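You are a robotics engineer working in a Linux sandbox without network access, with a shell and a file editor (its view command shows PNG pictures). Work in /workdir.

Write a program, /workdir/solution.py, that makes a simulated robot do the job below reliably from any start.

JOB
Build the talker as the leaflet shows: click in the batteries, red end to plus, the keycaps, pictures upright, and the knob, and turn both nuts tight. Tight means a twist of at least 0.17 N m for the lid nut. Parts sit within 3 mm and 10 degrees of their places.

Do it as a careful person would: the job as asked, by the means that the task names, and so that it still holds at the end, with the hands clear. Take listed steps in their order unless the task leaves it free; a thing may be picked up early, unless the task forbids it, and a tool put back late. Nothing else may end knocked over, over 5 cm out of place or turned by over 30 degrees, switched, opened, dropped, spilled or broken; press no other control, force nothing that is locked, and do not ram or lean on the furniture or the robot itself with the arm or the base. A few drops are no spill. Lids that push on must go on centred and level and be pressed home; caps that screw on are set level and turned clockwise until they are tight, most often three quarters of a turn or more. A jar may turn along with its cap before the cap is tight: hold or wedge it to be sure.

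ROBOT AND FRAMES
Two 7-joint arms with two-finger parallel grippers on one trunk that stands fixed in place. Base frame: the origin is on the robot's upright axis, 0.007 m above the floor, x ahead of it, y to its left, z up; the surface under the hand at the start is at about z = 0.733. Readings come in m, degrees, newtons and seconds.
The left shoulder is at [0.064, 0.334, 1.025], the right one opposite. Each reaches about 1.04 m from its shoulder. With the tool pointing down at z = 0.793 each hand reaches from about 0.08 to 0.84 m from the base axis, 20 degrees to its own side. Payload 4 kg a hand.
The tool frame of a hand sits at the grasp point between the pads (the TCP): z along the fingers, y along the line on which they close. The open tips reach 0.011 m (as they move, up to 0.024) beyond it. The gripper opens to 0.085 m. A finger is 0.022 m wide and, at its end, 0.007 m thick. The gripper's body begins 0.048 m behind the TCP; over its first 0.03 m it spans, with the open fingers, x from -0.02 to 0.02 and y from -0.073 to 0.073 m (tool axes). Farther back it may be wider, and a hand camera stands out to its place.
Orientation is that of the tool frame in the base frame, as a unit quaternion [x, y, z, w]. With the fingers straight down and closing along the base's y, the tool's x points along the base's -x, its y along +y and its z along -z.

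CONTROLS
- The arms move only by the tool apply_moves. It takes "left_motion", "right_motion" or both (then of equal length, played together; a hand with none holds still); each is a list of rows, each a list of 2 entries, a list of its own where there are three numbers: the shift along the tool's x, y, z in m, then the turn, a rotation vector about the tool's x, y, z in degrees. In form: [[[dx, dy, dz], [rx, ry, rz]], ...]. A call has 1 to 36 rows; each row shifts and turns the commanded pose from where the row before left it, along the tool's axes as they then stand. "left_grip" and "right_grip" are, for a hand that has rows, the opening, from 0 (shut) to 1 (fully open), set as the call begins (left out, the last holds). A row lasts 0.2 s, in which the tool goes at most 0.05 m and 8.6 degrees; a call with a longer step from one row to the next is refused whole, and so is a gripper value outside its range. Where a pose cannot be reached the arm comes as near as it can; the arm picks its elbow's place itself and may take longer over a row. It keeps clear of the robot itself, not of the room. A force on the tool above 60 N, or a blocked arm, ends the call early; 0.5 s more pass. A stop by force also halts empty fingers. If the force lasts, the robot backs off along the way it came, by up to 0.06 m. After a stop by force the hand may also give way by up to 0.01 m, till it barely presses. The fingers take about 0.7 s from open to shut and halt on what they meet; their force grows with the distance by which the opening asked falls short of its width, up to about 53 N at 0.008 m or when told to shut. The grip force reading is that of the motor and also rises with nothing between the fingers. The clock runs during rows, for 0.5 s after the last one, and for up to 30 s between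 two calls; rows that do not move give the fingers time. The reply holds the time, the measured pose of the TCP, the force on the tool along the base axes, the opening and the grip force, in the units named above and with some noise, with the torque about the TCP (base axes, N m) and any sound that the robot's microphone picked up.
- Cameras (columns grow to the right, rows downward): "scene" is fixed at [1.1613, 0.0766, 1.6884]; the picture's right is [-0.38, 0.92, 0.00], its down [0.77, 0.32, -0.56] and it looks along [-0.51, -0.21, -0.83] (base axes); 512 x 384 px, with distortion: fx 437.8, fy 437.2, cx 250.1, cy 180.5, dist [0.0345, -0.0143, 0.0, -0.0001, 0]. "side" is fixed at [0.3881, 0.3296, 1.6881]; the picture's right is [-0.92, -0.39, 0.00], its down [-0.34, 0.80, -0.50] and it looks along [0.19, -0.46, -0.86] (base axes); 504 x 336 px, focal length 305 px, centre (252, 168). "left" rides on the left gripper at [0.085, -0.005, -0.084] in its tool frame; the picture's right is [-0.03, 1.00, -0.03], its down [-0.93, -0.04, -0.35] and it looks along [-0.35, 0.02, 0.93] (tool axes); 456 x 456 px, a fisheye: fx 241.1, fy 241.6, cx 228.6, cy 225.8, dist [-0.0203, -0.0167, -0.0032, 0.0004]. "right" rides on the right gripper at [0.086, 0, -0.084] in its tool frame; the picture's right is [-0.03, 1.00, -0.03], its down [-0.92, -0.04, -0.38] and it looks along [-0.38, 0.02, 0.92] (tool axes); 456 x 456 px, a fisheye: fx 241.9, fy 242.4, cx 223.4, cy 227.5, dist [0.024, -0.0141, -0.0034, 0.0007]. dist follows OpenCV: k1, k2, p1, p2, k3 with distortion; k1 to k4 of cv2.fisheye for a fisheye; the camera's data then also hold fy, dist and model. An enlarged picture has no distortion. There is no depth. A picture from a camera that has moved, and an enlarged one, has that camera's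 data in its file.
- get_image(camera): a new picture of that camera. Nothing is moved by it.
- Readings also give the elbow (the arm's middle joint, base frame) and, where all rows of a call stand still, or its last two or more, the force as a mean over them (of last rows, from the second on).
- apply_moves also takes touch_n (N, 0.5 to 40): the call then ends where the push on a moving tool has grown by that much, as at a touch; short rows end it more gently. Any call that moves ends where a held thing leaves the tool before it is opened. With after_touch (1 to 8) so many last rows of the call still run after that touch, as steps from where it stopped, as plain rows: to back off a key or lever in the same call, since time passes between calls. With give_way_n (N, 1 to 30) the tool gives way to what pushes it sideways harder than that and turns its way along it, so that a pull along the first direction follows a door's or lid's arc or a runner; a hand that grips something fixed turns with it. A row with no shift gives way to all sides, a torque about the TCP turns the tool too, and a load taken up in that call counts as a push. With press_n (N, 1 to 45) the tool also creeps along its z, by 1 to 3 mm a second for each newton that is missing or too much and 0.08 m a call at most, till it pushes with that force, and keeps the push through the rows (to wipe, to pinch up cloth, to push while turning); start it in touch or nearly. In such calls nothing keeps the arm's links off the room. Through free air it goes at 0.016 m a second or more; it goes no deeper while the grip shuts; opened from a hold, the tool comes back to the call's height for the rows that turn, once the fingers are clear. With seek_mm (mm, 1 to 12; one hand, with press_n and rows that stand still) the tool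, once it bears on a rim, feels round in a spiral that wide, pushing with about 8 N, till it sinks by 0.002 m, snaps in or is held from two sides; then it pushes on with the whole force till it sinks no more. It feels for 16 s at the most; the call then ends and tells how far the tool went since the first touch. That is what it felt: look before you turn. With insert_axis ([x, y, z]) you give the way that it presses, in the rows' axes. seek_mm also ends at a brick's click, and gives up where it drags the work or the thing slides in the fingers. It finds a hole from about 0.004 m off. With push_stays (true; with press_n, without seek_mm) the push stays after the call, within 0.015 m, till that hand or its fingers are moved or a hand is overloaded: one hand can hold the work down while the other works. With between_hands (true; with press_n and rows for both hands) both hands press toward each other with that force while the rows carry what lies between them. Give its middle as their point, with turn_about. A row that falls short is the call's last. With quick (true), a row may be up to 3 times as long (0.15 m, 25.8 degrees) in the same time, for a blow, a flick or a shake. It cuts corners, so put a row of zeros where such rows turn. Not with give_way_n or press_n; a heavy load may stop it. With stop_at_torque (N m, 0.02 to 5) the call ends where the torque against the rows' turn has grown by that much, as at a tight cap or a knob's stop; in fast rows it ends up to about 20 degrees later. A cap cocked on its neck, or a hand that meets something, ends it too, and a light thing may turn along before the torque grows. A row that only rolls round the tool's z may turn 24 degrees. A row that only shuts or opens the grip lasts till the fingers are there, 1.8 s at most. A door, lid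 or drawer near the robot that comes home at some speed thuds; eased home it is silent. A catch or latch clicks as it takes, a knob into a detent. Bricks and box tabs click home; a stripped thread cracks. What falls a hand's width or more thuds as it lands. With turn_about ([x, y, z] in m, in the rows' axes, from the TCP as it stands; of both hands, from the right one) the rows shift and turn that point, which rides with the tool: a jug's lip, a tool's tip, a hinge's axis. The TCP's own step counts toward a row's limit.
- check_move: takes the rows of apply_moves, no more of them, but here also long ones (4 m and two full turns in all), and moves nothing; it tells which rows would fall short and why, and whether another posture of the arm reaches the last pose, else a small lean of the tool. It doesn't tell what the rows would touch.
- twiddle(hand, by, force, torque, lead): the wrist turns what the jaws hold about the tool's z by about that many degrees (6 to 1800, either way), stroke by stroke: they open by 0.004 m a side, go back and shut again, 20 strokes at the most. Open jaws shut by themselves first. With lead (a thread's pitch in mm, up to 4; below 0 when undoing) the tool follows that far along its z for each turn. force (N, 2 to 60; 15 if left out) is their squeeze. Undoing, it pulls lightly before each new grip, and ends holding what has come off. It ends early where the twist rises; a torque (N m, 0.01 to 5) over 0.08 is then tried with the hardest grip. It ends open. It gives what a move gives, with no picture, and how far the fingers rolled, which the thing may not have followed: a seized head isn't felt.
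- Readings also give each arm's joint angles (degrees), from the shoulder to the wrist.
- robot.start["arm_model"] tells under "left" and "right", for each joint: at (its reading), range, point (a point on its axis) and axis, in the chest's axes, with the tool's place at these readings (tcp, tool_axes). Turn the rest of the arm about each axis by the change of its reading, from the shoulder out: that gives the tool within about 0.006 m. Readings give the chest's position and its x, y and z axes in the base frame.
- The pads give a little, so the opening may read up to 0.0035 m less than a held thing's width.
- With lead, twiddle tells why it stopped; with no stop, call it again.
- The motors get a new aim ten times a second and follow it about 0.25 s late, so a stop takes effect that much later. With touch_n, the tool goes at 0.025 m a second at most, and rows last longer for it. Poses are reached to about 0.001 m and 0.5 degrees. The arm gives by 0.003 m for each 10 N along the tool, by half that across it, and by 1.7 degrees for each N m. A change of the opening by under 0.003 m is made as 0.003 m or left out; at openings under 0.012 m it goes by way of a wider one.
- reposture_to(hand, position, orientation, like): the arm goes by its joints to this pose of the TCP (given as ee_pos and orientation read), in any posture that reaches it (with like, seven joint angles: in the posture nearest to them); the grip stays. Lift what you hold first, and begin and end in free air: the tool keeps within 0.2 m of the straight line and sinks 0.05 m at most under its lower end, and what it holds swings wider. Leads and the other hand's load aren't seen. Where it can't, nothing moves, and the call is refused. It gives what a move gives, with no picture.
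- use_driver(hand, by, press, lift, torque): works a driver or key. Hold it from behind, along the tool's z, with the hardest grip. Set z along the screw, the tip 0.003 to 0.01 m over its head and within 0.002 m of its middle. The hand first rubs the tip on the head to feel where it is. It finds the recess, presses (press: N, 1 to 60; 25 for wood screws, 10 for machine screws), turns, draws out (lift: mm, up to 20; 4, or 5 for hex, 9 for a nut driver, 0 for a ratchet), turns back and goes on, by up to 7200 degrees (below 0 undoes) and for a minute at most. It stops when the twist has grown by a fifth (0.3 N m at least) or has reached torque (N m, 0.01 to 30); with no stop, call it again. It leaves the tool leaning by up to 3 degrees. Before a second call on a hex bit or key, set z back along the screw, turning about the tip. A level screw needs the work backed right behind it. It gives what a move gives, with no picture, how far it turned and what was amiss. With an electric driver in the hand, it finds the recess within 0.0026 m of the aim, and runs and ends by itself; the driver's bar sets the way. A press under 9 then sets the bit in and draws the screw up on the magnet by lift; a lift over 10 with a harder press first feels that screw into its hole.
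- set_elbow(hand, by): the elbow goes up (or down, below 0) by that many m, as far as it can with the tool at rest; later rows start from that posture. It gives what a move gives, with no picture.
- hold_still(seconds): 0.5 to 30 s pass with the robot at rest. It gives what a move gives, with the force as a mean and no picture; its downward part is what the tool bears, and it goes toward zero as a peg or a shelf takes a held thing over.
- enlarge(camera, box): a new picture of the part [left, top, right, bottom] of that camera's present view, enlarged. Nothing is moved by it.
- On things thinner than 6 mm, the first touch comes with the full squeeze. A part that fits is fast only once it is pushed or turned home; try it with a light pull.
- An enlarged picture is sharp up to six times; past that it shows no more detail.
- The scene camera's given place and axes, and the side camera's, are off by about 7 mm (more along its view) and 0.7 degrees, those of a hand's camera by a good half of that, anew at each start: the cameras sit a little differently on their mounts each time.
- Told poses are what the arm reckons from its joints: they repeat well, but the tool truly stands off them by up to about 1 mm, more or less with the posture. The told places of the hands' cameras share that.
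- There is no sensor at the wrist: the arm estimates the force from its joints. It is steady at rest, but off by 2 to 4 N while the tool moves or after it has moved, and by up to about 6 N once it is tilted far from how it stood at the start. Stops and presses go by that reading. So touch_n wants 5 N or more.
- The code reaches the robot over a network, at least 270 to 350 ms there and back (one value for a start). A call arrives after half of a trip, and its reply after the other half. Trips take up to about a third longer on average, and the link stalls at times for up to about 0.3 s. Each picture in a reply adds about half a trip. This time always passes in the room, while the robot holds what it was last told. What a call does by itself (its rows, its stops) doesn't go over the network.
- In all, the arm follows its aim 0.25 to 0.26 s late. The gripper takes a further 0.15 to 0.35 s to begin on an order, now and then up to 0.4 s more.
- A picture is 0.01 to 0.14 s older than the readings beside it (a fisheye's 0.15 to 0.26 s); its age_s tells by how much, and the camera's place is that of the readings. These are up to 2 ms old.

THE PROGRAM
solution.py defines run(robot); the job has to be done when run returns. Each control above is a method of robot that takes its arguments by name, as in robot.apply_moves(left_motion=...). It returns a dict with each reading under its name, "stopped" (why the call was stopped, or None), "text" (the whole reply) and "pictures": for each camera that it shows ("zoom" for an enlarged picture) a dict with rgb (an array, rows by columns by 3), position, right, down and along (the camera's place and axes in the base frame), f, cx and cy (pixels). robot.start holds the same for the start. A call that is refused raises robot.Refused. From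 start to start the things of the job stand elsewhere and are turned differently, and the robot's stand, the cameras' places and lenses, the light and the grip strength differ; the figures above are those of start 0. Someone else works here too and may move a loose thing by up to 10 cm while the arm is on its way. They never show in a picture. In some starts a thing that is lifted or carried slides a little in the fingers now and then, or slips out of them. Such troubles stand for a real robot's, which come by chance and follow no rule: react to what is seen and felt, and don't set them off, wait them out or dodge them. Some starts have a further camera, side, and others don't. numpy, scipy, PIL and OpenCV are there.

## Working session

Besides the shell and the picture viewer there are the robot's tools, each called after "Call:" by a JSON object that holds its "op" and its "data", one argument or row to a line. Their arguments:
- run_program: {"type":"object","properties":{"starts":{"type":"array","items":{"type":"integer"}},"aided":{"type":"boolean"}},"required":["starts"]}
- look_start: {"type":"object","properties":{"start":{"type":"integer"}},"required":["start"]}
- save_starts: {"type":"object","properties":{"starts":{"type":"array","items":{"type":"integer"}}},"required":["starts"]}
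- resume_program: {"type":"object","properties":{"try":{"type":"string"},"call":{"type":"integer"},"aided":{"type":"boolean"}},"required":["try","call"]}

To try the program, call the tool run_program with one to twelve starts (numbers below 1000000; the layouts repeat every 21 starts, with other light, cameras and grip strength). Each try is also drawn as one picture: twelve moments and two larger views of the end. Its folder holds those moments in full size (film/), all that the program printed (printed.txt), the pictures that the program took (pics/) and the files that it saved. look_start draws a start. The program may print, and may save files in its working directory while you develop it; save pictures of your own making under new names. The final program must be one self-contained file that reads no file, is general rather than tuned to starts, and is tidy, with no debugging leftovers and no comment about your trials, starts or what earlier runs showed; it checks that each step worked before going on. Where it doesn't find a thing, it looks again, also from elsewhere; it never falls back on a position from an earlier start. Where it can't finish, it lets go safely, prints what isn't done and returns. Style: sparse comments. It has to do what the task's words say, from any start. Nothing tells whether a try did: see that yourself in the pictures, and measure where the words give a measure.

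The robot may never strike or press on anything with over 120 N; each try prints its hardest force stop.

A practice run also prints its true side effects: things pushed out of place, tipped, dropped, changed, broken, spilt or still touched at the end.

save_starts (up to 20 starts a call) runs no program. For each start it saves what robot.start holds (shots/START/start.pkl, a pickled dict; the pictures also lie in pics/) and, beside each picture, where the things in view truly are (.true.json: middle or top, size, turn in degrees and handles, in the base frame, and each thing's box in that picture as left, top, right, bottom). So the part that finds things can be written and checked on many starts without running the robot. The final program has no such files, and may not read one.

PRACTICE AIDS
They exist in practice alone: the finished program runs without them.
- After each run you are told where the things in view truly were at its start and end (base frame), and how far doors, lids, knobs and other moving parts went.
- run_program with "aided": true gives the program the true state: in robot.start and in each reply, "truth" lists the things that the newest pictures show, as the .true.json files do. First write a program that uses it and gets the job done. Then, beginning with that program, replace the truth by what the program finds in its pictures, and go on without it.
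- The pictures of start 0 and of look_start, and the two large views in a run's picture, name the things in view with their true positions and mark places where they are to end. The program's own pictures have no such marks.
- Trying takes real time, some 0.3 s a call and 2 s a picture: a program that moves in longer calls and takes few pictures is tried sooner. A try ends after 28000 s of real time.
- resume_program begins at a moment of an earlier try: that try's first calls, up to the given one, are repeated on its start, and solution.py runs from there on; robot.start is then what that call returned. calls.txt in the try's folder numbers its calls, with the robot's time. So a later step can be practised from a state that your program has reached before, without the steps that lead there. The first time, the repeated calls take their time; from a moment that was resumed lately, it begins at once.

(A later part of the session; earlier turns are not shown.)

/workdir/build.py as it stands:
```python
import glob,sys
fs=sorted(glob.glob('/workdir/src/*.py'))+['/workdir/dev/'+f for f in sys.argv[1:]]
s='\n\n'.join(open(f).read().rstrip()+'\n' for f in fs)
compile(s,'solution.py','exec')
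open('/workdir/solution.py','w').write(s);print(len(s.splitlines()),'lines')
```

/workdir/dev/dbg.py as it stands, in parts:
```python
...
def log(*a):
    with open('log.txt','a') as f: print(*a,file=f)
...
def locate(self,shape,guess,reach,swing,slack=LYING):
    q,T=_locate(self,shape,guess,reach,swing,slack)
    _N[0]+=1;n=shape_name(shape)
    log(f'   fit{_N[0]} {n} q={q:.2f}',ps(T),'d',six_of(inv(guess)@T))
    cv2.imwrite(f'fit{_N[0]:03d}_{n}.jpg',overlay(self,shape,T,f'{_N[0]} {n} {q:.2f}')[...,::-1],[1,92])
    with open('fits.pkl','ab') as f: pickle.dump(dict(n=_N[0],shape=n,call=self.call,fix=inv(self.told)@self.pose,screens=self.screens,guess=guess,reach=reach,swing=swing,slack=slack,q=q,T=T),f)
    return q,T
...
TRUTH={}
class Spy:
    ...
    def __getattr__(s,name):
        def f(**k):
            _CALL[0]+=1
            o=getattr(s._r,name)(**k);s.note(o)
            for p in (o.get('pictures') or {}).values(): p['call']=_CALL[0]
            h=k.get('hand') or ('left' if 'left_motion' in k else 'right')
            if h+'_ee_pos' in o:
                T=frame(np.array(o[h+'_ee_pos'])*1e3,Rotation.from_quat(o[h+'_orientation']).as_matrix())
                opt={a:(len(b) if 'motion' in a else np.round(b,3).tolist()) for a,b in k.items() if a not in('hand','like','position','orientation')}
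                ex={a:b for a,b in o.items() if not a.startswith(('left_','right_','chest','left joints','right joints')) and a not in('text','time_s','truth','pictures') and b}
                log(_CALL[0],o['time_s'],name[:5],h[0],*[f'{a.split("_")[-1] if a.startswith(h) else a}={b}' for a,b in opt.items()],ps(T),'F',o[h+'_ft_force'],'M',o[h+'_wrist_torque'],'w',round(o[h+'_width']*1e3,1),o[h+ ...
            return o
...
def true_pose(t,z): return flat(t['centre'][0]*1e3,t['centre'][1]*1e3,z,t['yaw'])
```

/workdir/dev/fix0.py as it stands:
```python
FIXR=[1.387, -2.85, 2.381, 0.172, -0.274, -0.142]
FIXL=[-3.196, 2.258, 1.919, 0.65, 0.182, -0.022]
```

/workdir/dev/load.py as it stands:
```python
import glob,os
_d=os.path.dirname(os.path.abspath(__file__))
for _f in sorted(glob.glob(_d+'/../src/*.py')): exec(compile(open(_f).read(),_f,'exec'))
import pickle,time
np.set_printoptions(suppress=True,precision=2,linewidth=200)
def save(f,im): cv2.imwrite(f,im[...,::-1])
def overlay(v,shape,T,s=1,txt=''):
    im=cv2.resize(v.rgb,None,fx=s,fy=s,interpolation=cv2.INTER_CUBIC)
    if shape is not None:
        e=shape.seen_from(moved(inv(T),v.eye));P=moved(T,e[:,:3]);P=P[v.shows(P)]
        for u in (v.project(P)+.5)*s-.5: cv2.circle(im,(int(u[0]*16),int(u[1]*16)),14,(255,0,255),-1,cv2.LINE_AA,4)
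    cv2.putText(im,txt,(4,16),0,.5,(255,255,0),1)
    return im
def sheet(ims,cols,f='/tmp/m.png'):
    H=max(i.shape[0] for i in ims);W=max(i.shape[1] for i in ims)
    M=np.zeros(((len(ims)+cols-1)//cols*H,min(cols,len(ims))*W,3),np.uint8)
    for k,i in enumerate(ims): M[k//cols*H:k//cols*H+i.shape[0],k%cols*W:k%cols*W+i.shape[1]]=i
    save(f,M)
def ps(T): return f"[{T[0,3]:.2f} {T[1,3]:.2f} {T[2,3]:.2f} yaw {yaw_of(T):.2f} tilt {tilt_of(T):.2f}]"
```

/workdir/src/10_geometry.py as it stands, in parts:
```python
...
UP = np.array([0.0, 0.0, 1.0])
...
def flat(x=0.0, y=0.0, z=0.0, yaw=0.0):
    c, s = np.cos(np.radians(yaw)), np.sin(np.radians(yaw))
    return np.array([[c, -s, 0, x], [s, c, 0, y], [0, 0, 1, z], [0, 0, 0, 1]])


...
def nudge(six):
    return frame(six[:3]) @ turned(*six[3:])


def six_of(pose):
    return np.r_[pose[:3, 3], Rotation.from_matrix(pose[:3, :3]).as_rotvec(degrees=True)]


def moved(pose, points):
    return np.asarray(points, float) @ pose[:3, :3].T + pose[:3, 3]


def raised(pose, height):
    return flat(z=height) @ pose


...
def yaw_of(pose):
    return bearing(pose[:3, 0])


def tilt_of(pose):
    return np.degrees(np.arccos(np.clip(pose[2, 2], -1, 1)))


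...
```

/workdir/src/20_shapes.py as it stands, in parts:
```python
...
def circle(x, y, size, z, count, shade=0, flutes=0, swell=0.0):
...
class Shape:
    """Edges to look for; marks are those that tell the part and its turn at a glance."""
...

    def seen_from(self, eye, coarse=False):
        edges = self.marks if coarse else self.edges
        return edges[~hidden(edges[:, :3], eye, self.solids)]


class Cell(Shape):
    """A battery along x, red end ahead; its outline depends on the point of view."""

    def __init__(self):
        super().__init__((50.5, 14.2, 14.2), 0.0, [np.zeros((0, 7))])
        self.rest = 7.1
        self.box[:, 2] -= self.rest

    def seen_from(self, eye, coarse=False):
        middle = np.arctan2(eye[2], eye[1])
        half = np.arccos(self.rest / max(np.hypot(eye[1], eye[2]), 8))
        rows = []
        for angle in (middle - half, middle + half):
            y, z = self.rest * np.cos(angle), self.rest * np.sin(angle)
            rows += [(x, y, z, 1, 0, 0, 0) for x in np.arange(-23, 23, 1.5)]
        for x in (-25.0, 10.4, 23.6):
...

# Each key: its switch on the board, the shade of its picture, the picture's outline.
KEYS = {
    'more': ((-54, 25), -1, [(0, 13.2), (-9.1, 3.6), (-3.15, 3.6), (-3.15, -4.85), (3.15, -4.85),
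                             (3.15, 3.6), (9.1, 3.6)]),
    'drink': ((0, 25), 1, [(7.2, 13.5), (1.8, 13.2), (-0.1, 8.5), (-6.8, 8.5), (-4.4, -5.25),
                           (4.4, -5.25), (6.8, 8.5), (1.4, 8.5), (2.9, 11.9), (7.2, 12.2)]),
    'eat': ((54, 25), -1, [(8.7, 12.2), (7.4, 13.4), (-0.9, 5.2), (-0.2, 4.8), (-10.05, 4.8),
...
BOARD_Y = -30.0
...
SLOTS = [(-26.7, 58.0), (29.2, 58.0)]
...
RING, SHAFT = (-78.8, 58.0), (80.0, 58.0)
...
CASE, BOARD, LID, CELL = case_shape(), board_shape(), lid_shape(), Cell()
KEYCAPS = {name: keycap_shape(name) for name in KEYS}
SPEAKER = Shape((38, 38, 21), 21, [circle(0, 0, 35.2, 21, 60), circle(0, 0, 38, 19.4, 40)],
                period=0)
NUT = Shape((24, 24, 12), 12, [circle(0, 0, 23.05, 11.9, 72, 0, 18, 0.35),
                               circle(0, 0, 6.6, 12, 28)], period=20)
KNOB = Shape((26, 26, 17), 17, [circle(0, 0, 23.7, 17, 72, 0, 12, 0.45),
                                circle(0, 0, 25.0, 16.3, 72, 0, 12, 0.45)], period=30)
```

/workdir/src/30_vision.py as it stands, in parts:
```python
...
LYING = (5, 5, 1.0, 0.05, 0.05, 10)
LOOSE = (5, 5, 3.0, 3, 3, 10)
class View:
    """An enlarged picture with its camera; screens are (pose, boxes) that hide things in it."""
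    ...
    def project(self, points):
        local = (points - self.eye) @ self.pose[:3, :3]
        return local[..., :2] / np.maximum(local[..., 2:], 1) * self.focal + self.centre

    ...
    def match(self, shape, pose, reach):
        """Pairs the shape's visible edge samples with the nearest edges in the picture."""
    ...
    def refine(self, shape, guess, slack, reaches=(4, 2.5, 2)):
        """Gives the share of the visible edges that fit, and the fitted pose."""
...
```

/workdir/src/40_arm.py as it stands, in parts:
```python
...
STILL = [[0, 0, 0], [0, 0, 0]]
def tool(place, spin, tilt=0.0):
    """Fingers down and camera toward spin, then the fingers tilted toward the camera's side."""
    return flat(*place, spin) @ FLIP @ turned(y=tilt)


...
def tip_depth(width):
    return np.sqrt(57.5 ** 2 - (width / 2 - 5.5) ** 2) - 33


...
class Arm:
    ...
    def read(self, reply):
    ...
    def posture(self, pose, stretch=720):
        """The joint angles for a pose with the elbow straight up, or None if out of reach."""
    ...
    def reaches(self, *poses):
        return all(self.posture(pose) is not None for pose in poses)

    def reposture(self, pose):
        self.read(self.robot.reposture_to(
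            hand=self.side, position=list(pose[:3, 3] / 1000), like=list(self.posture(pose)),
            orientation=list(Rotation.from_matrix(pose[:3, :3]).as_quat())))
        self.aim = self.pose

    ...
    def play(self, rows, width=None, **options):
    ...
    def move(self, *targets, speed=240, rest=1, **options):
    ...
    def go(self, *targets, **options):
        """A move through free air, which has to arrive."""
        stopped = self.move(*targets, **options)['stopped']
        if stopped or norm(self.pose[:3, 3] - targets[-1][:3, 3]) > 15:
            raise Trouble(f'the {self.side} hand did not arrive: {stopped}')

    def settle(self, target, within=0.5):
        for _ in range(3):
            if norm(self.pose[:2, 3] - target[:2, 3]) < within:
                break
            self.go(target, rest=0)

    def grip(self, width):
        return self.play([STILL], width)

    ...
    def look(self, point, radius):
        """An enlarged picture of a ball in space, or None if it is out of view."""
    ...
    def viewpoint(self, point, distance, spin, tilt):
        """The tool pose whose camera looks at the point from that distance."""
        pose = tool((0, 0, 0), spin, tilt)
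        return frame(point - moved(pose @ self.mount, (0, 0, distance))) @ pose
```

View /tmp/m.png

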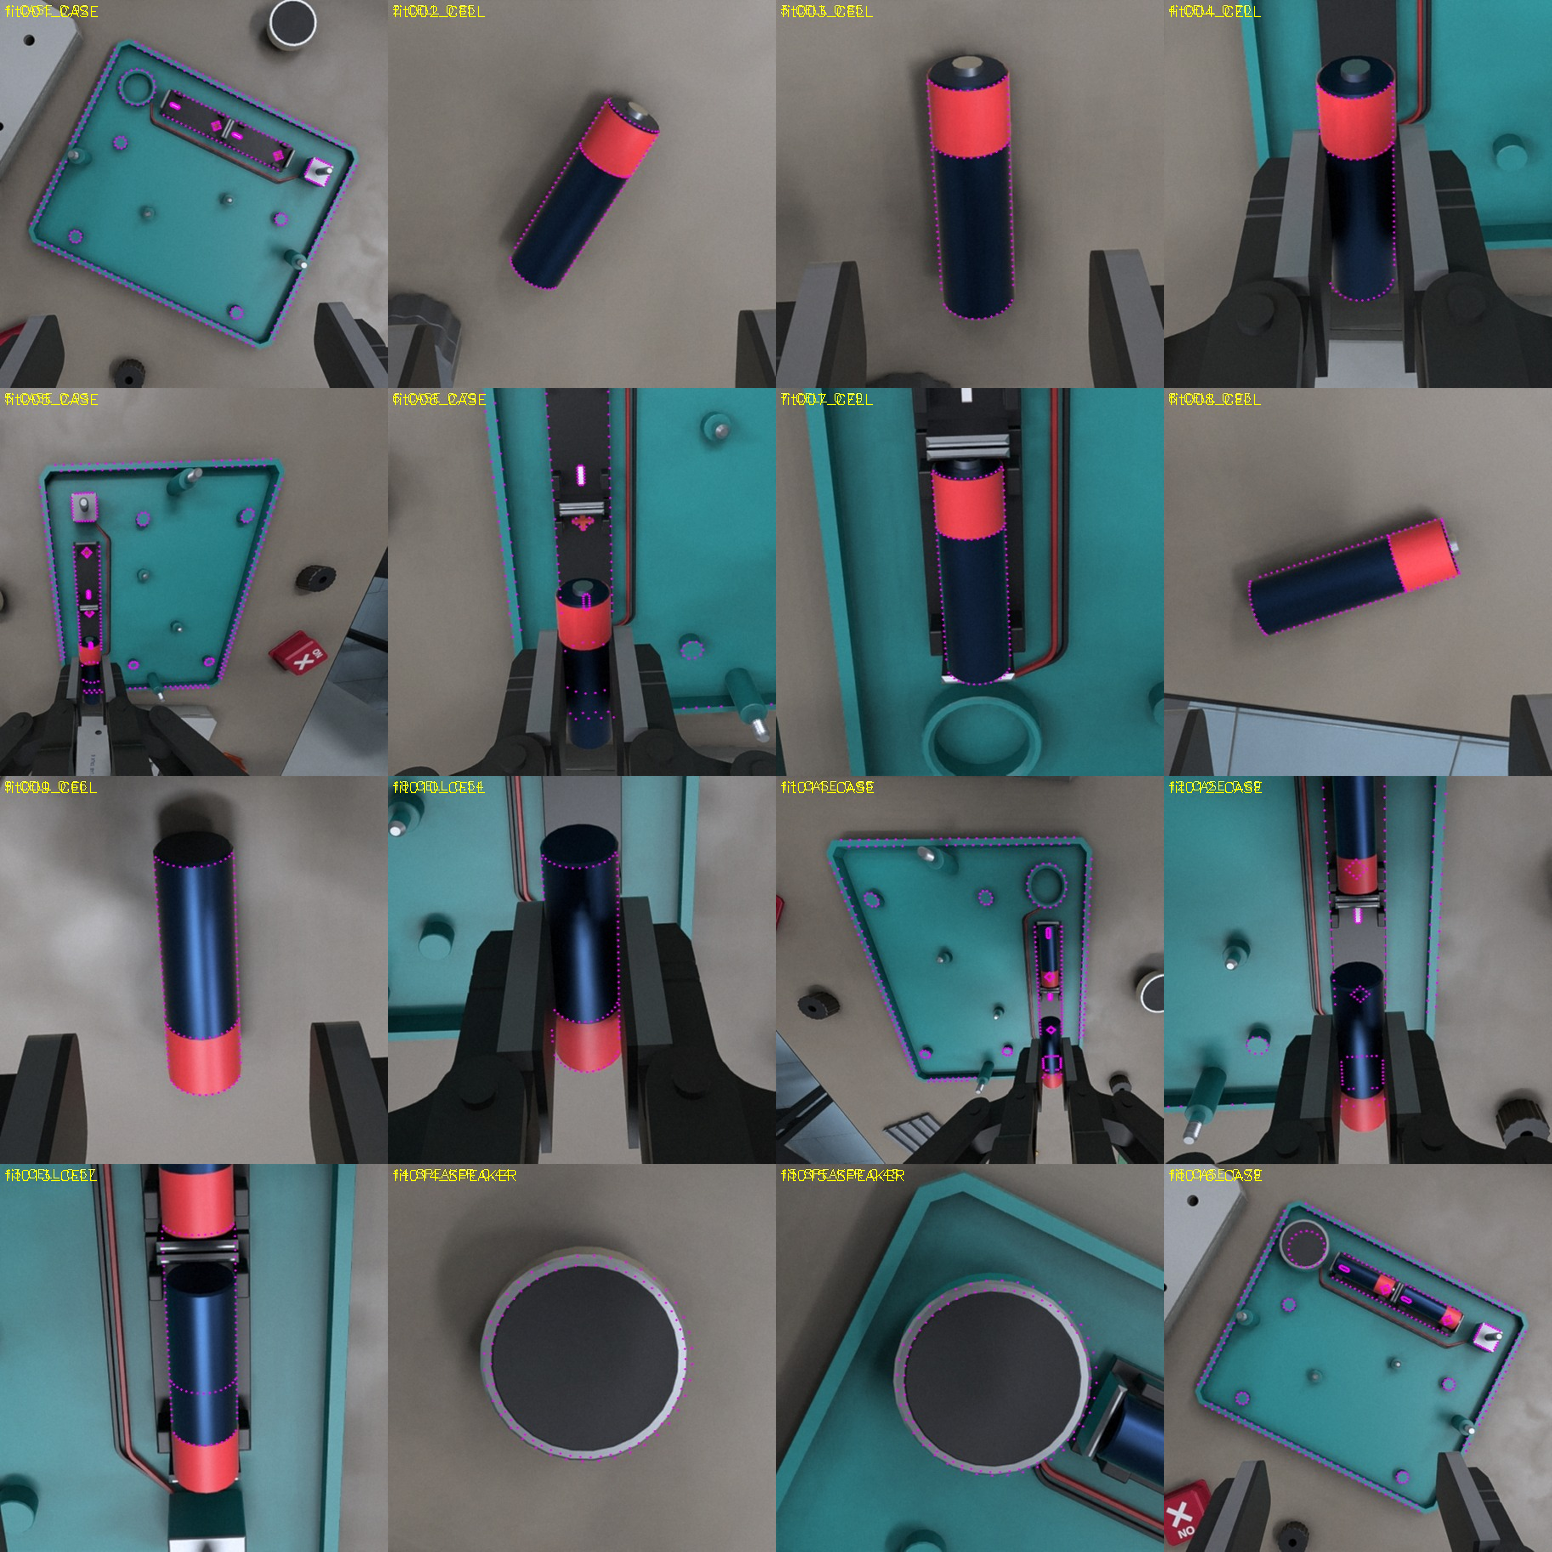

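```bash
cd /workdir/dev && ls ../runs/010_start0/pics | head -20 | tr '\n' ' ' && cat >> load.py <<'E'
import json
SH={'CASE':CASE,'LID':LID,'BOARD':BOARD,'CELL':CELL,'SPEAKER':SPEAKER,'NUT':NUT,'KNOB':KNOB,**KEYCAPS}
def rundir(n): return glob.glob(f'/workdir/runs/{n:03d}_*')[0]
def picture(n,call,cam='zoom'):
    b=f'{rundir(n)}/pics/{call:03d}_{cam}'
    p=json.load(open(b+'.json'));p['rgb']=cv2.imread(b+'.png')[...,::-1].copy();return p
def fits(n):
    out={}
    with open(rundir(n)+'/fits.pkl','rb') as f:
        while True:
            try: d=pickle.load(f)
            except EOFError: return out
            d['run']=n;out[d['n']]=d
def view_of(d): return View(picture(d['run'],d['call']),d['fix'],d['screens'])
E
python3 - <<'E'
from load import *
F=fits(10)
ims=[cv2.resize(view_of(F[i]).rgb,None,fx=1.7,fy=1.7,interpolation=cv2.INTER_CUBIC) for i in (3,7,13,15)]
sheet([np.uint8(255*(i/255.)**.6) for i in ims],2)
E
```

```text
000_left.json 000_left.png 000_right.json 000_right.png 000_scene.json 000_scene.png 000_side.json 000_side.png 001_right.json 001_right.png 002_left.json 002_left.png 003_scene.json 003_scene.png 009_zoom.json 009_zoom.png 012_zoom.json 012_zoom.png 014_zoom.json 014_zoom.png Traceback (most recent call last):
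  File "<stdin>", line 3, in <module>
  File "/workdir/dev/load.py", line 33, in view_of
    def view_of(d): return View(picture(d['run'],d['call']),d['fix'],d['screens'])
                                ~~~~~~~^^^^^^^^^^^^^^^^^^^^
  File "/workdir/dev/load.py", line 25, in picture
    p=json.load(open(b+'.json'));p['rgb']=cv2.imread(b+'.png')[...,::-1].copy();return p
                ~~~~^^^^^^^^^^^
FileNotFoundError: [Errno 2] No such file or directory: '/workdir/runs/010_start0/pics/011_zoom.json'
```

View /tmp/m.png

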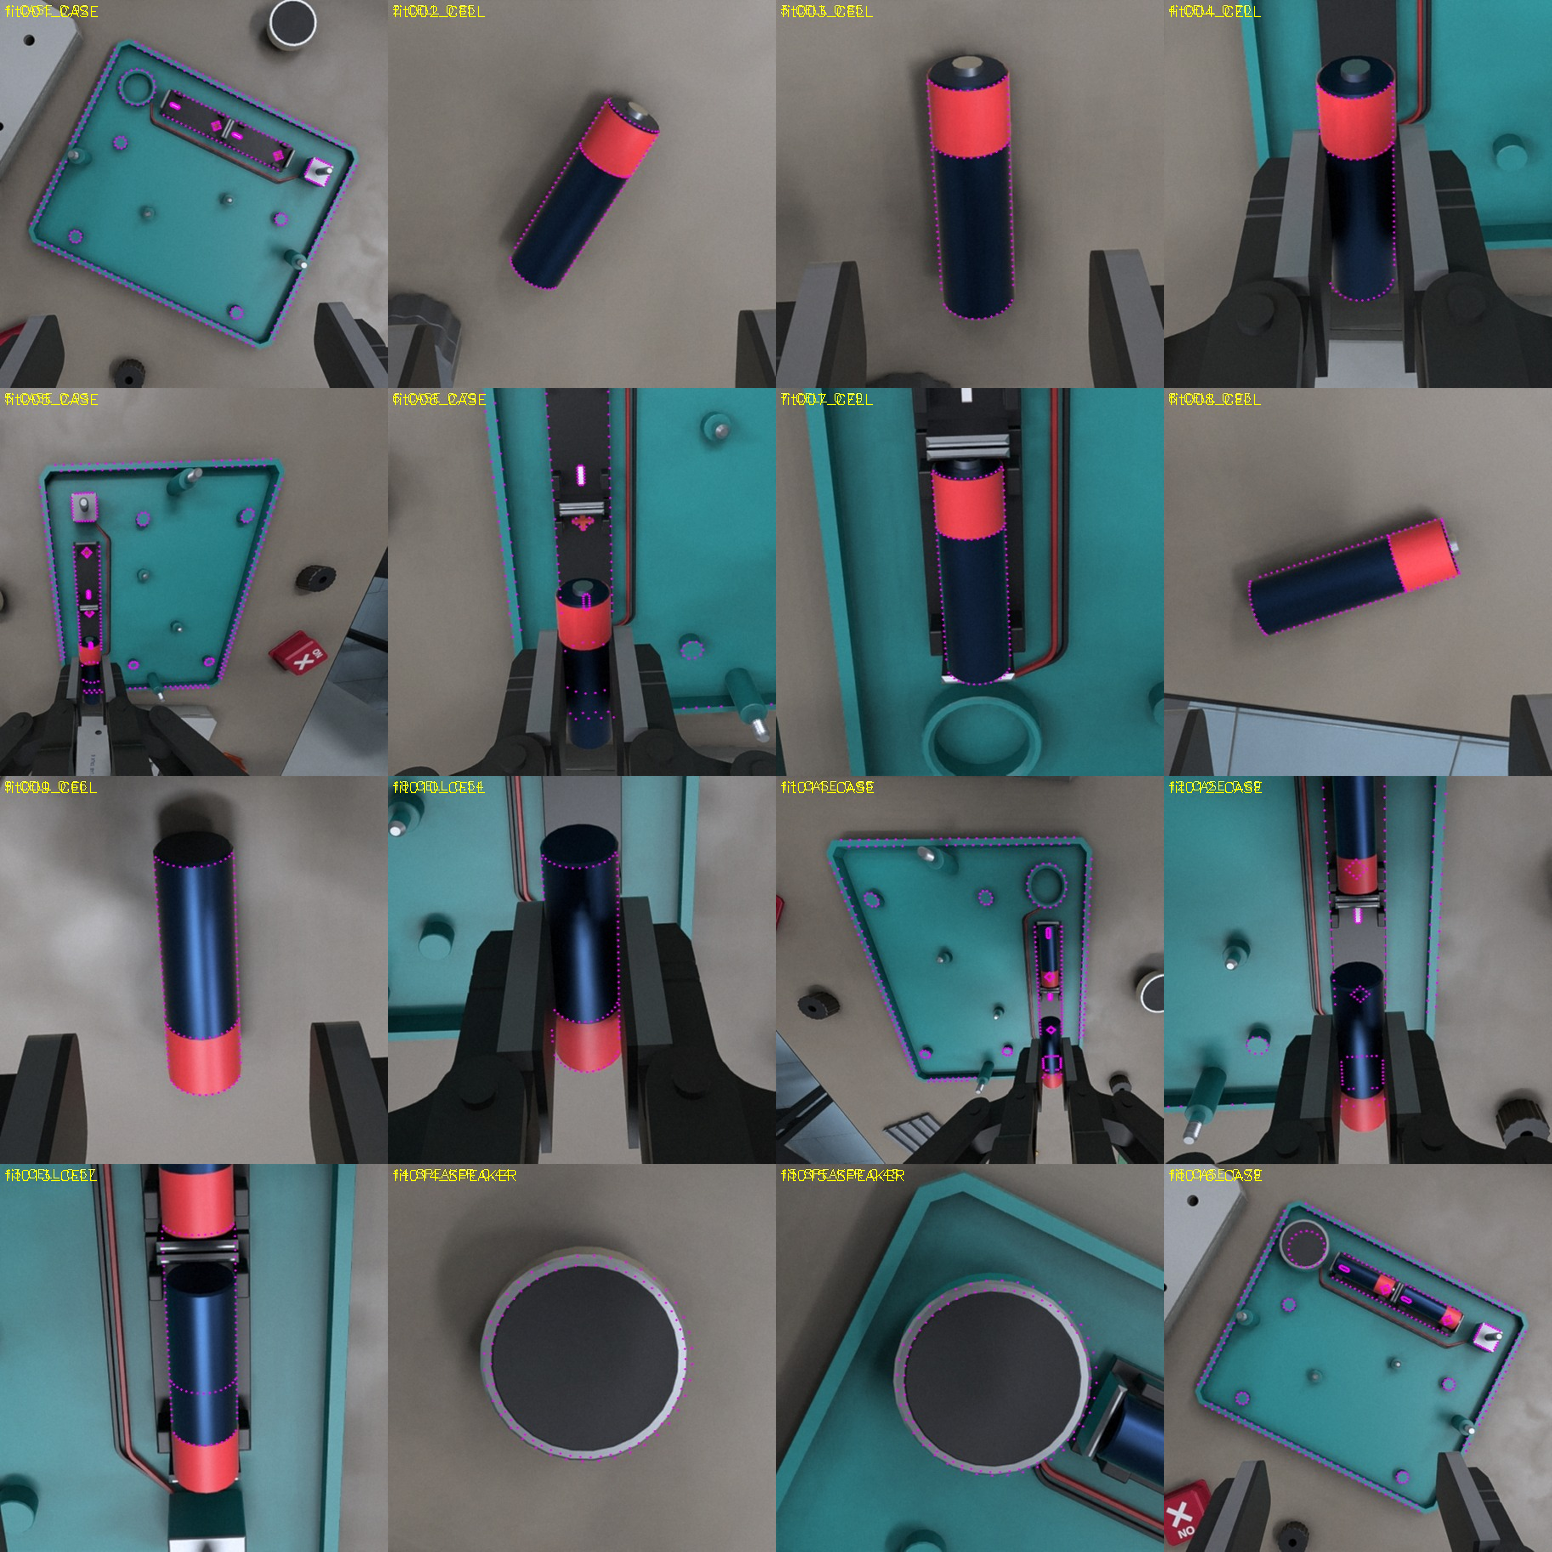

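```bash
cd /workdir/dev && head -12 ../runs/010_start0/calls.txt && python3 - <<'E'
s=open('load.py').read()
s=s.replace("""    b=f'{rundir(n)}/pics/{call:03d}_{cam}'
""","""    if n==10: call=[int(l.split()[0]) for l in open(rundir(n)+'/calls.txt') if 'enlarge' in l].index(call)
    b=sorted(glob.glob(f'{rundir(n)}/pics/*_{cam}.png'),key=lambda f:int(f.split('/')[-1].split('_')[0]))[call][:-4]
""")
open('load.py','w').write(s)
s=open('dbg.py').read()
s=s.replace("for p in (o.get('pictures') or {}).values(): p['call']=_CALL[0]","if name=='enlarge': o['pictures']['zoom']['call']=_Z[0];_Z[0]+=1").replace("_N=[0];","_N=[0];_Z=[0];")
open('dbg.py','w').write(s)
E
python3 - <<'E'
from load import *
F=fits(10)
ims=[cv2.resize(view_of(F[i]).rgb,None,fx=1.6,fy=1.6,interpolation=cv2.INTER_CUBIC) for i in (3,7,13,15)]
sheet([np.uint8(255*(i/255.)**.6) for i in ims],2,'/tmp/a.png')
E
```

```text
1 0.2 s get_image
2 0.7 s get_image
3 1.1 s get_image
4 10.0 s reposture_to
5 18.8 s reposture_to
6 21.0 s apply_moves
7 21.3 s enlarge
8 24.9 s apply_moves
9 25.3 s enlarge
10 27.5 s apply_moves
11 27.9 s enlarge
12 29.8 s apply_moves
```

View /tmp/a.png

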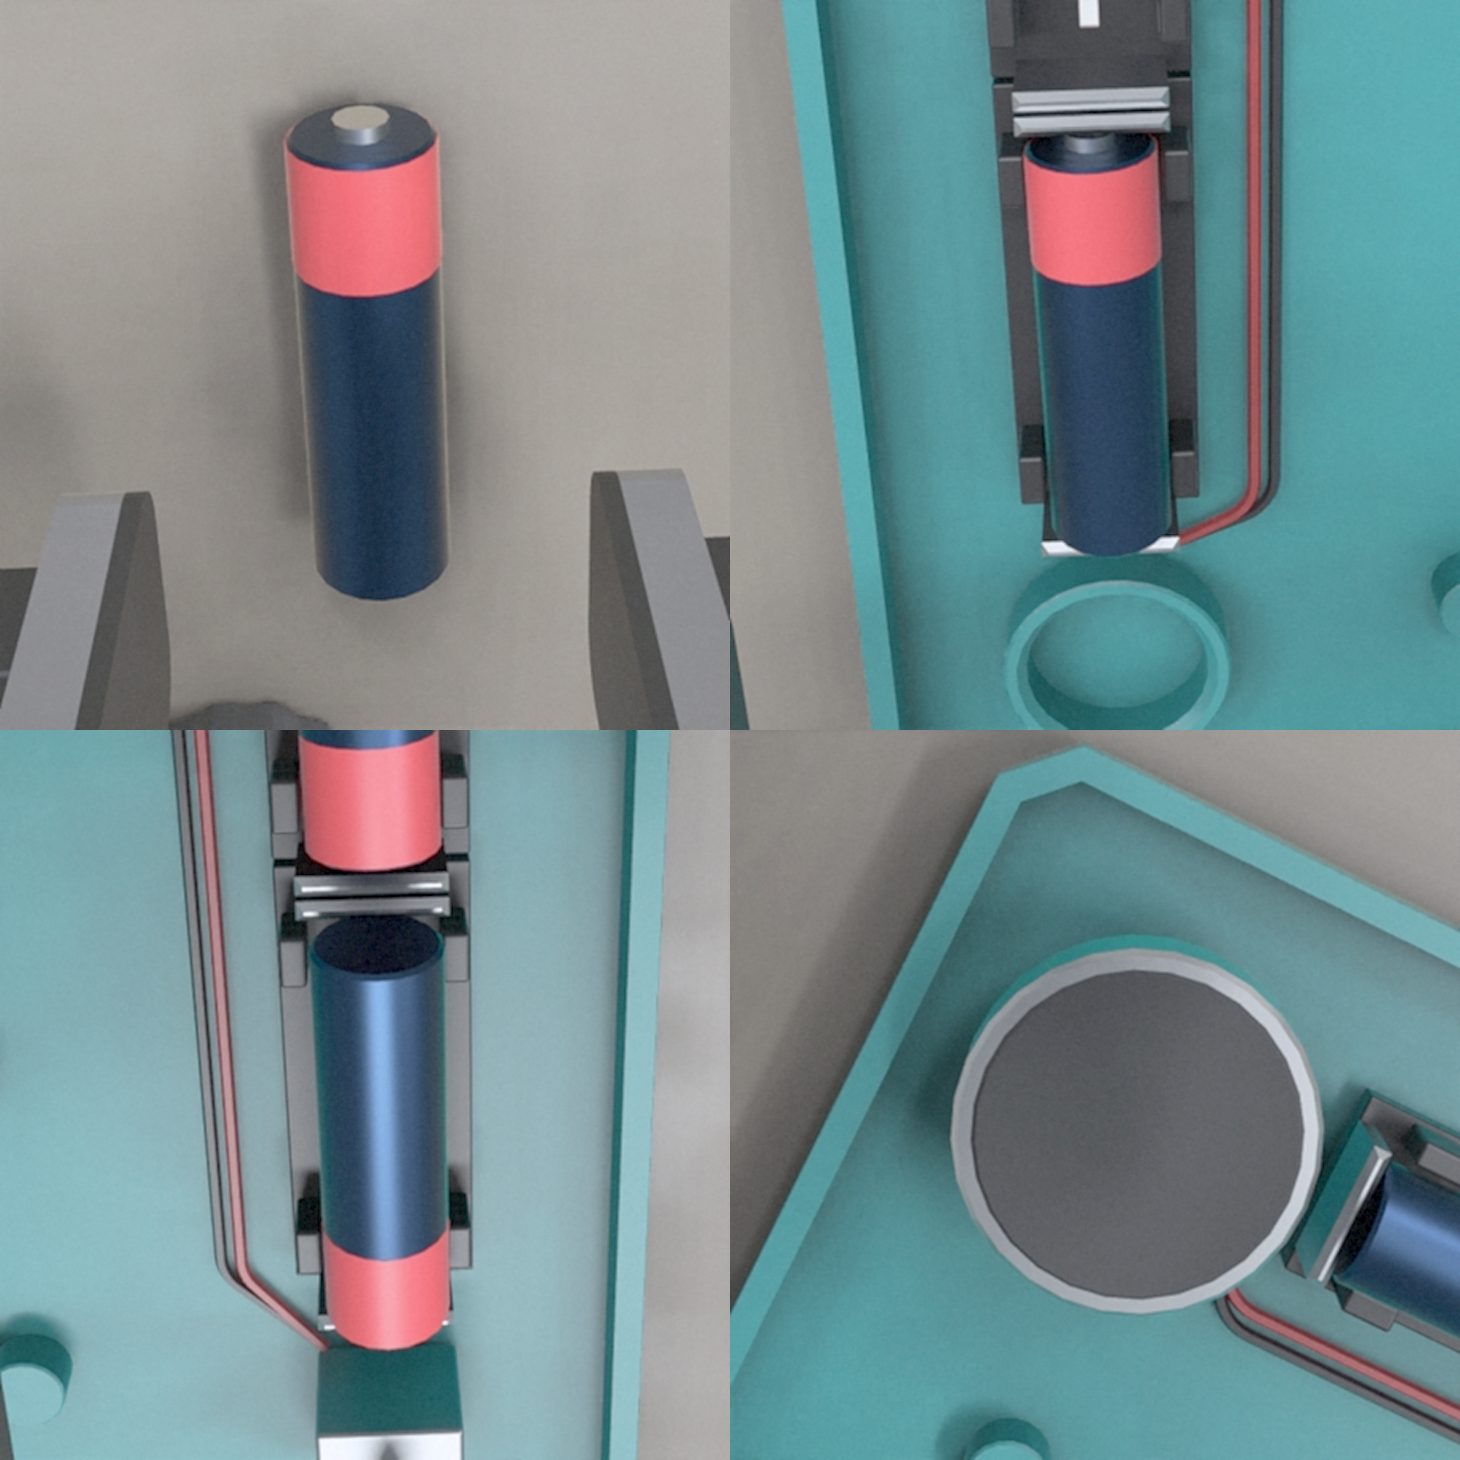

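```bash
cd /workdir/dev && python3 - <<'E'
s=open('../src/20_shapes.py').read()
a=s.index("    def seen_from(self, eye, coarse=False):\n        middle");b=s.index("# Each key")
s=s[:a]+'''    def seen_from(self, eye, coarse=False):
        middle = np.arctan2(eye[2], eye[1])
        half = np.arccos(self.rest / max(np.hypot(eye[1], eye[2]), 8))
        rows = []
        for angle in (middle - half, middle + half):
            y, z = PP[0] * np.cos(angle), PP[0] * np.sin(angle)
            rows += [(x, y, z, 1, 0, 0, 0) for x in np.arange(-23, 23, 2.0)]
        arcs = [(PP[1], 7.1, 0.75, -1), (PP[2], 7.1, 0.75, 0)]
        arcs.append((PP[3], PP[4], 1.8, 0) if eye[0] < -45 else (PP[5], 7.1, 0.75, 0))
        if eye[0] > 45:
            arcs.append((PP[6], PP[7], 1.9, 0))
        for x, radius, span, shade in arcs:
            for angle in middle + np.linspace(-span, span, 18) * half:
                c, s = np.cos(angle), np.sin(angle)
                rows.append((x, radius * c, radius * s, 0, -s, c, -shade))
        return np.array(rows)


PP = [6.8, 10.4, 23.2, -25.0, 6.6, -24.5, 25.2, 2.6]
'''+s[b:]
s=s.replace("[circle(0, 0, 35.2, 21, 60), circle(0, 0, 38, 19.4, 40)]","[circle(0, 0, 34, 21, 60, -1), circle(0, 0, 38, 19.4, 30)]")
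open('../src/20_shapes.py','w').write(s)
E
cat > cal.py <<'E'
from load import *
import load
from scipy.optimize import least_squares
def calibrate(make,p0,items,zs=0.3,pr=1.0,its=4):
    "items: [view,pose,z]"
    p=np.array(p0,float)
    for it in range(its):
        sh=make(p);M=[]
        for i in items:
            v,T,z=i;T=T.copy()
            q,T=v.refine(sh,T,LYING);i[1]=T
            eye=moved(inv(T),v.eye);e=sh.seen_from(eye) if isinstance(sh,Cell) else sh.edges
            pts,tg,ac,n=v.match(sh,T,4 if it<2 else 2.5)
            idx=np.array([np.argmin(norm(e[:,:3]-x,axis=1)) for x in pts]);M.append((idx,tg,ac,eye,q))
        def res(x):
            sh=make(x[:len(p)]);out=[(x[:len(p)]-p0)/pr]
            for (v,T,z),(idx,tg,ac,eye,q),d in zip(items,M,x[len(p):].reshape(-1,4)):
                e=sh.seen_from(eye) if isinstance(sh,Cell) else sh.edges
                T2=T@flat(*d);r=((v.project(moved(T2,e[idx,:3]))-tg)*ac).sum(1)
                out+=[np.sign(r)*np.sqrt(np.log1p(r*r)),[(T2[2,3]-z)/zs*3,d[3]/10]]
            return np.concatenate(out)
        r=least_squares(res,np.r_[p,np.zeros(4*len(items))],max_nfev=15);p=r.x[:len(p)]
        for i,d in zip(items,r.x[len(p):].reshape(-1,4)): i[1]=i[1]@flat(*d)
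    sh=make(p);print('params',p)
    for v,T,z in items:
        q,T2=v.refine(sh,T,(5,5,5,.05,.05,10));print('  q %.2f'%q,ps(T),'free dz %.2f'%(T2[2,3]-z))
    return p
def old(tag):
    L=pickle.load(open('../runs/007_start0/log.pkl','rb'))+pickle.load(open('../runs/009_start0/log.pkl','rb'))
    fixR,fixL=pickle.load(open('fix.pkl','rb'))
    for l in L:
        if l['tag']==tag:
            v=View(l['pic'],fixR if l['hand']=='right' else fixL)
            ts=[t for t in l['truth'] if t['name']==tag]
            if ts:
                t=min(ts,key=lambda t:norm(v.project(np.array(t['centre'])*1e3)-228))
                yield v,flat(t['centre'][0]*1e3,t['centre'][1]*1e3,733.3,t['yaw'])
if __name__=='__main__':
    F=fits(10)
    def mk(p): load.PP[:]=p;return CELL
    items=[[view_of(F[i]),flat(*xy,740.4,yaw_of(F[i]['T'])),740.4] for i,xy in((2,(472,-594)),(3,(472,-594)),(8,(439,-451)),(9,(439,-451)))]+[[v,raised(T,7.1),740.4] for v,T in old('battery')]
    for i in items: i[1]=i[0].locate(CELL,i[1],4,5)[1]
    calibrate(mk,list(PP),items)
    ims=[overlay(v,CELL,T) for v,T,z in items[:8]]
    def mk(p): return Shape((38,38,21),21,[circle(0,0,p[0],21,60,-1),circle(0,0,p[1],p[2],30)],period=0)
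    items=[[view_of(F[14]),flat(821,-253,733.3),733.3],[view_of(F[15]),flat(756,-142,739.3),739.3]]+[[v,T,733.3] for v,T in old('speaker')]
    for i in items: i[1]=i[0].locate(SPEAKER,i[1],4,5)[1]
    p=calibrate(mk,[34,38,19.4],items)
    ims+=[overlay(v,mk(p),T) for v,T,z in items[:4]]
    sheet([cv2.resize(i,None,fx=.8,fy=.8) for i in ims],4,'/tmp/a.png')
E
python3 cal.py
```

```text
params [  6.73  10.45  23.1  -24.74   6.43 -24.42  24.95   2.58]
  q 0.94 [471.05 -593.65 740.36 yaw -31.61 tilt 0.00] free dz -0.25
  q 0.97 [471.21 -593.46 740.34 yaw -31.76 tilt 0.01] free dz -0.26
  q 0.87 [438.65 -449.91 740.42 yaw -72.80 tilt 0.00] free dz -0.09
  q 0.88 [438.68 -450.24 740.43 yaw -72.65 tilt 0.03] free dz 0.17
  q 0.87 [471.45 -593.64 740.39 yaw -31.70 tilt 0.00] free dz -0.24
  q 0.72 [471.38 -594.09 740.40 yaw -31.92 tilt 0.00] free dz 0.11
  q 0.81 [471.48 -594.62 740.45 yaw -31.61 tilt 0.00] free dz 0.34
params [33.85 37.97 20.31]
  q 0.96 [820.69 -252.94 733.26 yaw -6.28 tilt 0.00] free dz -0.19
  q 0.92 [755.37 -141.29 739.30 yaw 4.60 tilt 0.00] free dz -0.62
  q 0.91 [821.59 -252.66 733.31 yaw 25.94 tilt 0.00] free dz 0.04
  q 0.94 [822.06 -253.02 733.37 yaw 24.55 tilt 0.01] free dz 0.39
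  q 0.94 [821.78 -253.08 733.26 yaw 23.59 tilt 0.02] free dz -0.11
```

View /tmp/a.png

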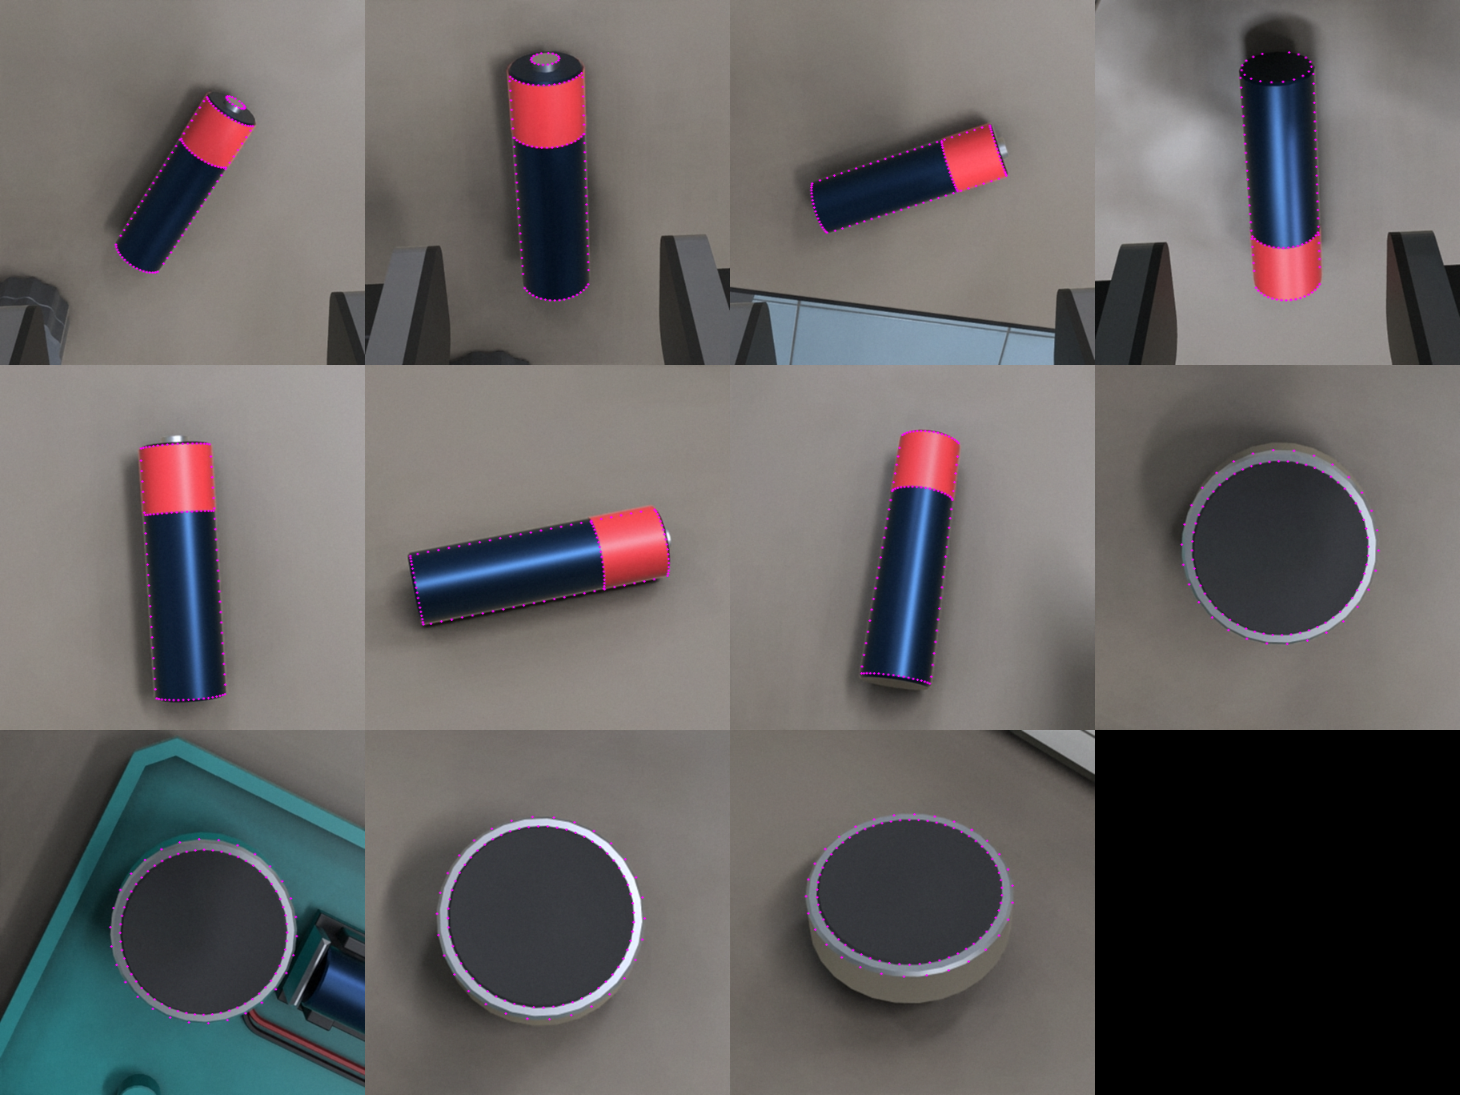

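```bash
cd /workdir/dev && python3 - <<'E'
s=open('../src/20_shapes.py').read()
a=s.index("            y, z = PP[0]");b=s.index("# Each key")
s=s[:a]+'''            y, z = 6.73 * np.cos(angle), 6.73 * np.sin(angle)
            rows += [(x, y, z, 1, 0, 0, 0) for x in np.arange(-23, 23, 2.0)]
        arcs = [(10.35, 7.1, 0.75, 1), (23.0, 7.1, 0.75, 0)]
        arcs.append((-24.85, 6.45, 1.8, 0) if eye[0] < -45 else (-24.5, 7.1, 0.75, 0))
        if eye[0] > 45:
            arcs.append((24.85, 2.6, 1.9, 0))
        for x, radius, span, shade in arcs:
            for angle in middle + np.linspace(-span, span, 18) * half:
                c, s = np.cos(angle), np.sin(angle)
                rows.append((x, radius * c, radius * s, 0, -s, c, shade))
        return np.array(rows)


'''+s[b:]
s=s.replace("[circle(0, 0, 34, 21, 60, -1), circle(0, 0, 38, 19.4, 30)]","[circle(0, 0, 33.85, 21, 60, -1), circle(0, 0, 38, 20.3, 30)]")
open('../src/20_shapes.py','w').write(s)
E
python3 - <<'E'
from load import *
F=fits(10)
c=F[11]['T']
for i in (4,7,10,13):
    v=view_of(F[i]);q,T=v.locate(CELL,raised(F[i]['guess'],5*(i==13)),5,5,LOOSE);q,T=v.locate(CELL,T,2,2,LOOSE);print(i,q,ps(T),six_of(inv(F[i]['guess'])@T),six_of(inv(c)@T))
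E
cat > x2.py <<'E'
Z=733.3
def grasp(x,y,tipz,spin,w,tilt=0): return tool((x,y,tipz),spin,tilt)@flat(z=-tip_depth(w))
def best(A,gs,*poses):
    gs=[g for g in gs if A.reaches(*[p@g for p in poses],*[raised(p@g,50) for p in poses])]
    return min(gs,key=lambda g:5*(180-tilt_of(g))+max(abs(A.posture(p@g)[6]) for p in poses))
def pick(A,shape,T,G,w):
    A.go(raised(T@G,70),raised(T@G,40),width=w+22)
    q,T2=A.look(T[:3,3]+shape.face*UP,shape.radius+10).locate(shape,T,5,5)
    T=T2 if shape.period>90 else flat(*T2[:3,3],yaw_of(T))
    A.go(T@G,speed=80);A.grip(0)
    held=inv(A.pose)@T2
    A.go(raised(T@G,60))
    return held,T2
def align(A,shape,held,G,ref,refT,rel,up=35):
    A.go(raised(refT@rel@G,up))
    q,P=A.look((A.pose@held)[:3,3]+shape.face*UP,shape.radius+8).locate(shape,A.pose@held,4,5,LOOSE)
    held=inv(A.pose)@P;A.load=[(held,shape.box)]
    q,refT=A.look(refT[:3,3],ref.radius).locate(ref,refT,5,3);A.load=[]
    goal=refT@rel
    T=flat(*goal[:3,3],yaw_of(goal)-yaw_of(P) if shape.period>90 else 0)@flat(*-P[:3,3])@A.pose
    log('goal',ps(T))
    return T,refT
def seat(A,T,h,force,rows=6):
    A.go(raised(T,h),speed=100);A.settle(raised(T,h))
    A.move(raised(T,-3),speed=20)
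    if force: A.play([STILL]*rows,press_n=force,insert_axis=list(-A.pose[2,:3]))
    log('left',A.pose[:3,3]-T[:3,3])
def leave(A,T,w):
    A.grip(w+7);A.move(raised(T,45));A.go(raised(T,45),width=70)
def check(A,shape,ref,refT,rel):
    q,P=A.look((refT@rel)[:3,3]+shape.face*UP,shape.radius+10).locate(shape,refT@rel,5,15,LOOSE)
    q,C=A.look(refT[:3,3],ref.radius).locate(ref,refT,5,3)
    log('REL',six_of(inv(C)@P));return P,C
def run(robot):
    robot=Spy(robot)
    R=Arm(robot,'right');L=Arm(robot,'left')
    robot.get_image(camera='scene');T0=dict(TRUTH)
    R.mount_error=nudge(np.array(FIXR));L.mount_error=nudge(np.array(FIXL))
    park=tool((380,280,950),0)
    L.reposture(park);R.reposture(tool((500,-400,1000),0))
    case=true_pose(T0['talker case'][0],Z)
    for t,slot in zip(T0['battery'],SLOTS):
        log('== battery')
        b=true_pose(t,Z+7.1);rel=flat(*slot,17.45)
        G=best(R,[grasp(0,0,-4,s,14) for s in(0,180)],b,case@rel)
        held,_=pick(R,CELL,b,G,14)
        T,case=align(R,CELL,held,G,CASE,case,rel)
        seat(R,T,14,25);leave(R,T,14);_,case=check(R,CELL,CASE,case,rel)
    log('== speaker')
    s=flat(*true_pose(T0['speaker'][0],Z)[:3,3]);rel=flat(*RING,6,-yaw_of(case));G=grasp(0,0,13,10,38,20)
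    held,_=pick(R,SPEAKER,s,G,38)
    T,case=align(R,SPEAKER,held,G,CASE,case,rel)
    seat(R,T,10,0);leave(R,T,38);_,case=check(R,SPEAKER,CASE,case,rel)
    log('== board')
    b=true_pose(T0['switch board'][0],Z);rel=flat(0,BOARD_Y,11.6)
    G=best(R,[grasp(0,y,4+11*np.sin(np.radians(t)),s,15.6,t) for y in(25,-25) for s in(0,90,180,270) for t in(0,10,15,20)],b,case@rel)
    held,_=pick(R,BOARD,b,G,16)
    T,case=align(R,BOARD,held,G,CASE,case,rel,45)
    seat(R,T,11,0);leave(R,T,16);board,case=check(R,BOARD,CASE,case,rel)
    for k,n in enumerate(KEYS):
        log('== key',n)
        b=true_pose(T0[n+' keycap'][0],Z);rel=flat(*KEYS[n][0],14)
        if b[1,3]>100:
            R.go(tool((500,-400,900),0))
            G=best(L,[grasp(0,0,6,s,36) for s in(0,90,180,270)],b)
            held,b=pick(L,KEYCAPS[n],b,G,36)
            b=flat(560,20,Z,yaw_of(b));L.go(raised(b@G,60));L.go(b@G,speed=80);leave(L,b@G,40);L.go(park)
        G=best(R,[grasp(0,0,8.5,s,36) for s in(0,90,180,270)],b,board@rel)
        held,_=pick(R,KEYCAPS[n],b,G,36)
        T,board=align(R,KEYCAPS[n],held,G,BOARD,board,rel)
        seat(R,T,9,[20,30,40][k%3]);leave(R,T,35);_,board=check(R,KEYCAPS[n],BOARD,board,rel)
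    log('== lid')
    b=true_pose(T0['talker lid'][0],Z);rel=flat(0,0,12)
    G=best(R,[grasp(0,28,23+11*np.sin(np.radians(t)),s,14,t) for s in(0,180) for t in(20,25,30,35)],b,case@rel)
    held,b=pick(R,LID,b,G,14)
    T,case=align(R,LID,held,G,CASE,case,rel,50)
    T=board@flat(0,-BOARD_Y,0.4)@inv(held);log('goal',ps(T))
    seat(R,T,34,10);leave(R,T,20)
    R.go(R.viewpoint(case[:3,3],300,10,22))
    R.look(case[:3,3],150).locate(LID,case@rel,10,5,LOOSE)
    log(TRUTH)
E
cd .. && python3 build.py dbg.py fix0.py x2.py
```

```text
4 0.5882352941176471 [739.72 -189.01 803.98 yaw -108.68 tilt 0.52] [ 2.16  1.02  2.57 -0.03 -0.1  -0.78] [-28.11  58.89  70.29  -0.13  -0.53  -0.18]
7 0.7627118644067796 [738.44 -191.27 753.03 yaw -108.03 tilt 1.73] [ 4.13  0.26  2.6  -0.02 -1.74 -0.12] [-25.54  58.41  19.35   0.    -1.75   0.47]
10 0.651685393258427 [720.59 -242.39 800.53 yaw -106.86 tilt 0.82] [ 1.78 -0.5  -0.28  0.07 -1.13  0.37] [28.58 57.7  66.87  0.18 -0.83  1.64]
13 0.75 [722.14 -242.25 759.22 yaw -108.71 tilt 4.79] [ 1.75  0.44  8.8   0.12  4.78 -0.8 ] [27.98 59.13 25.57  0.1   4.76 -0.21]
740 lines
```

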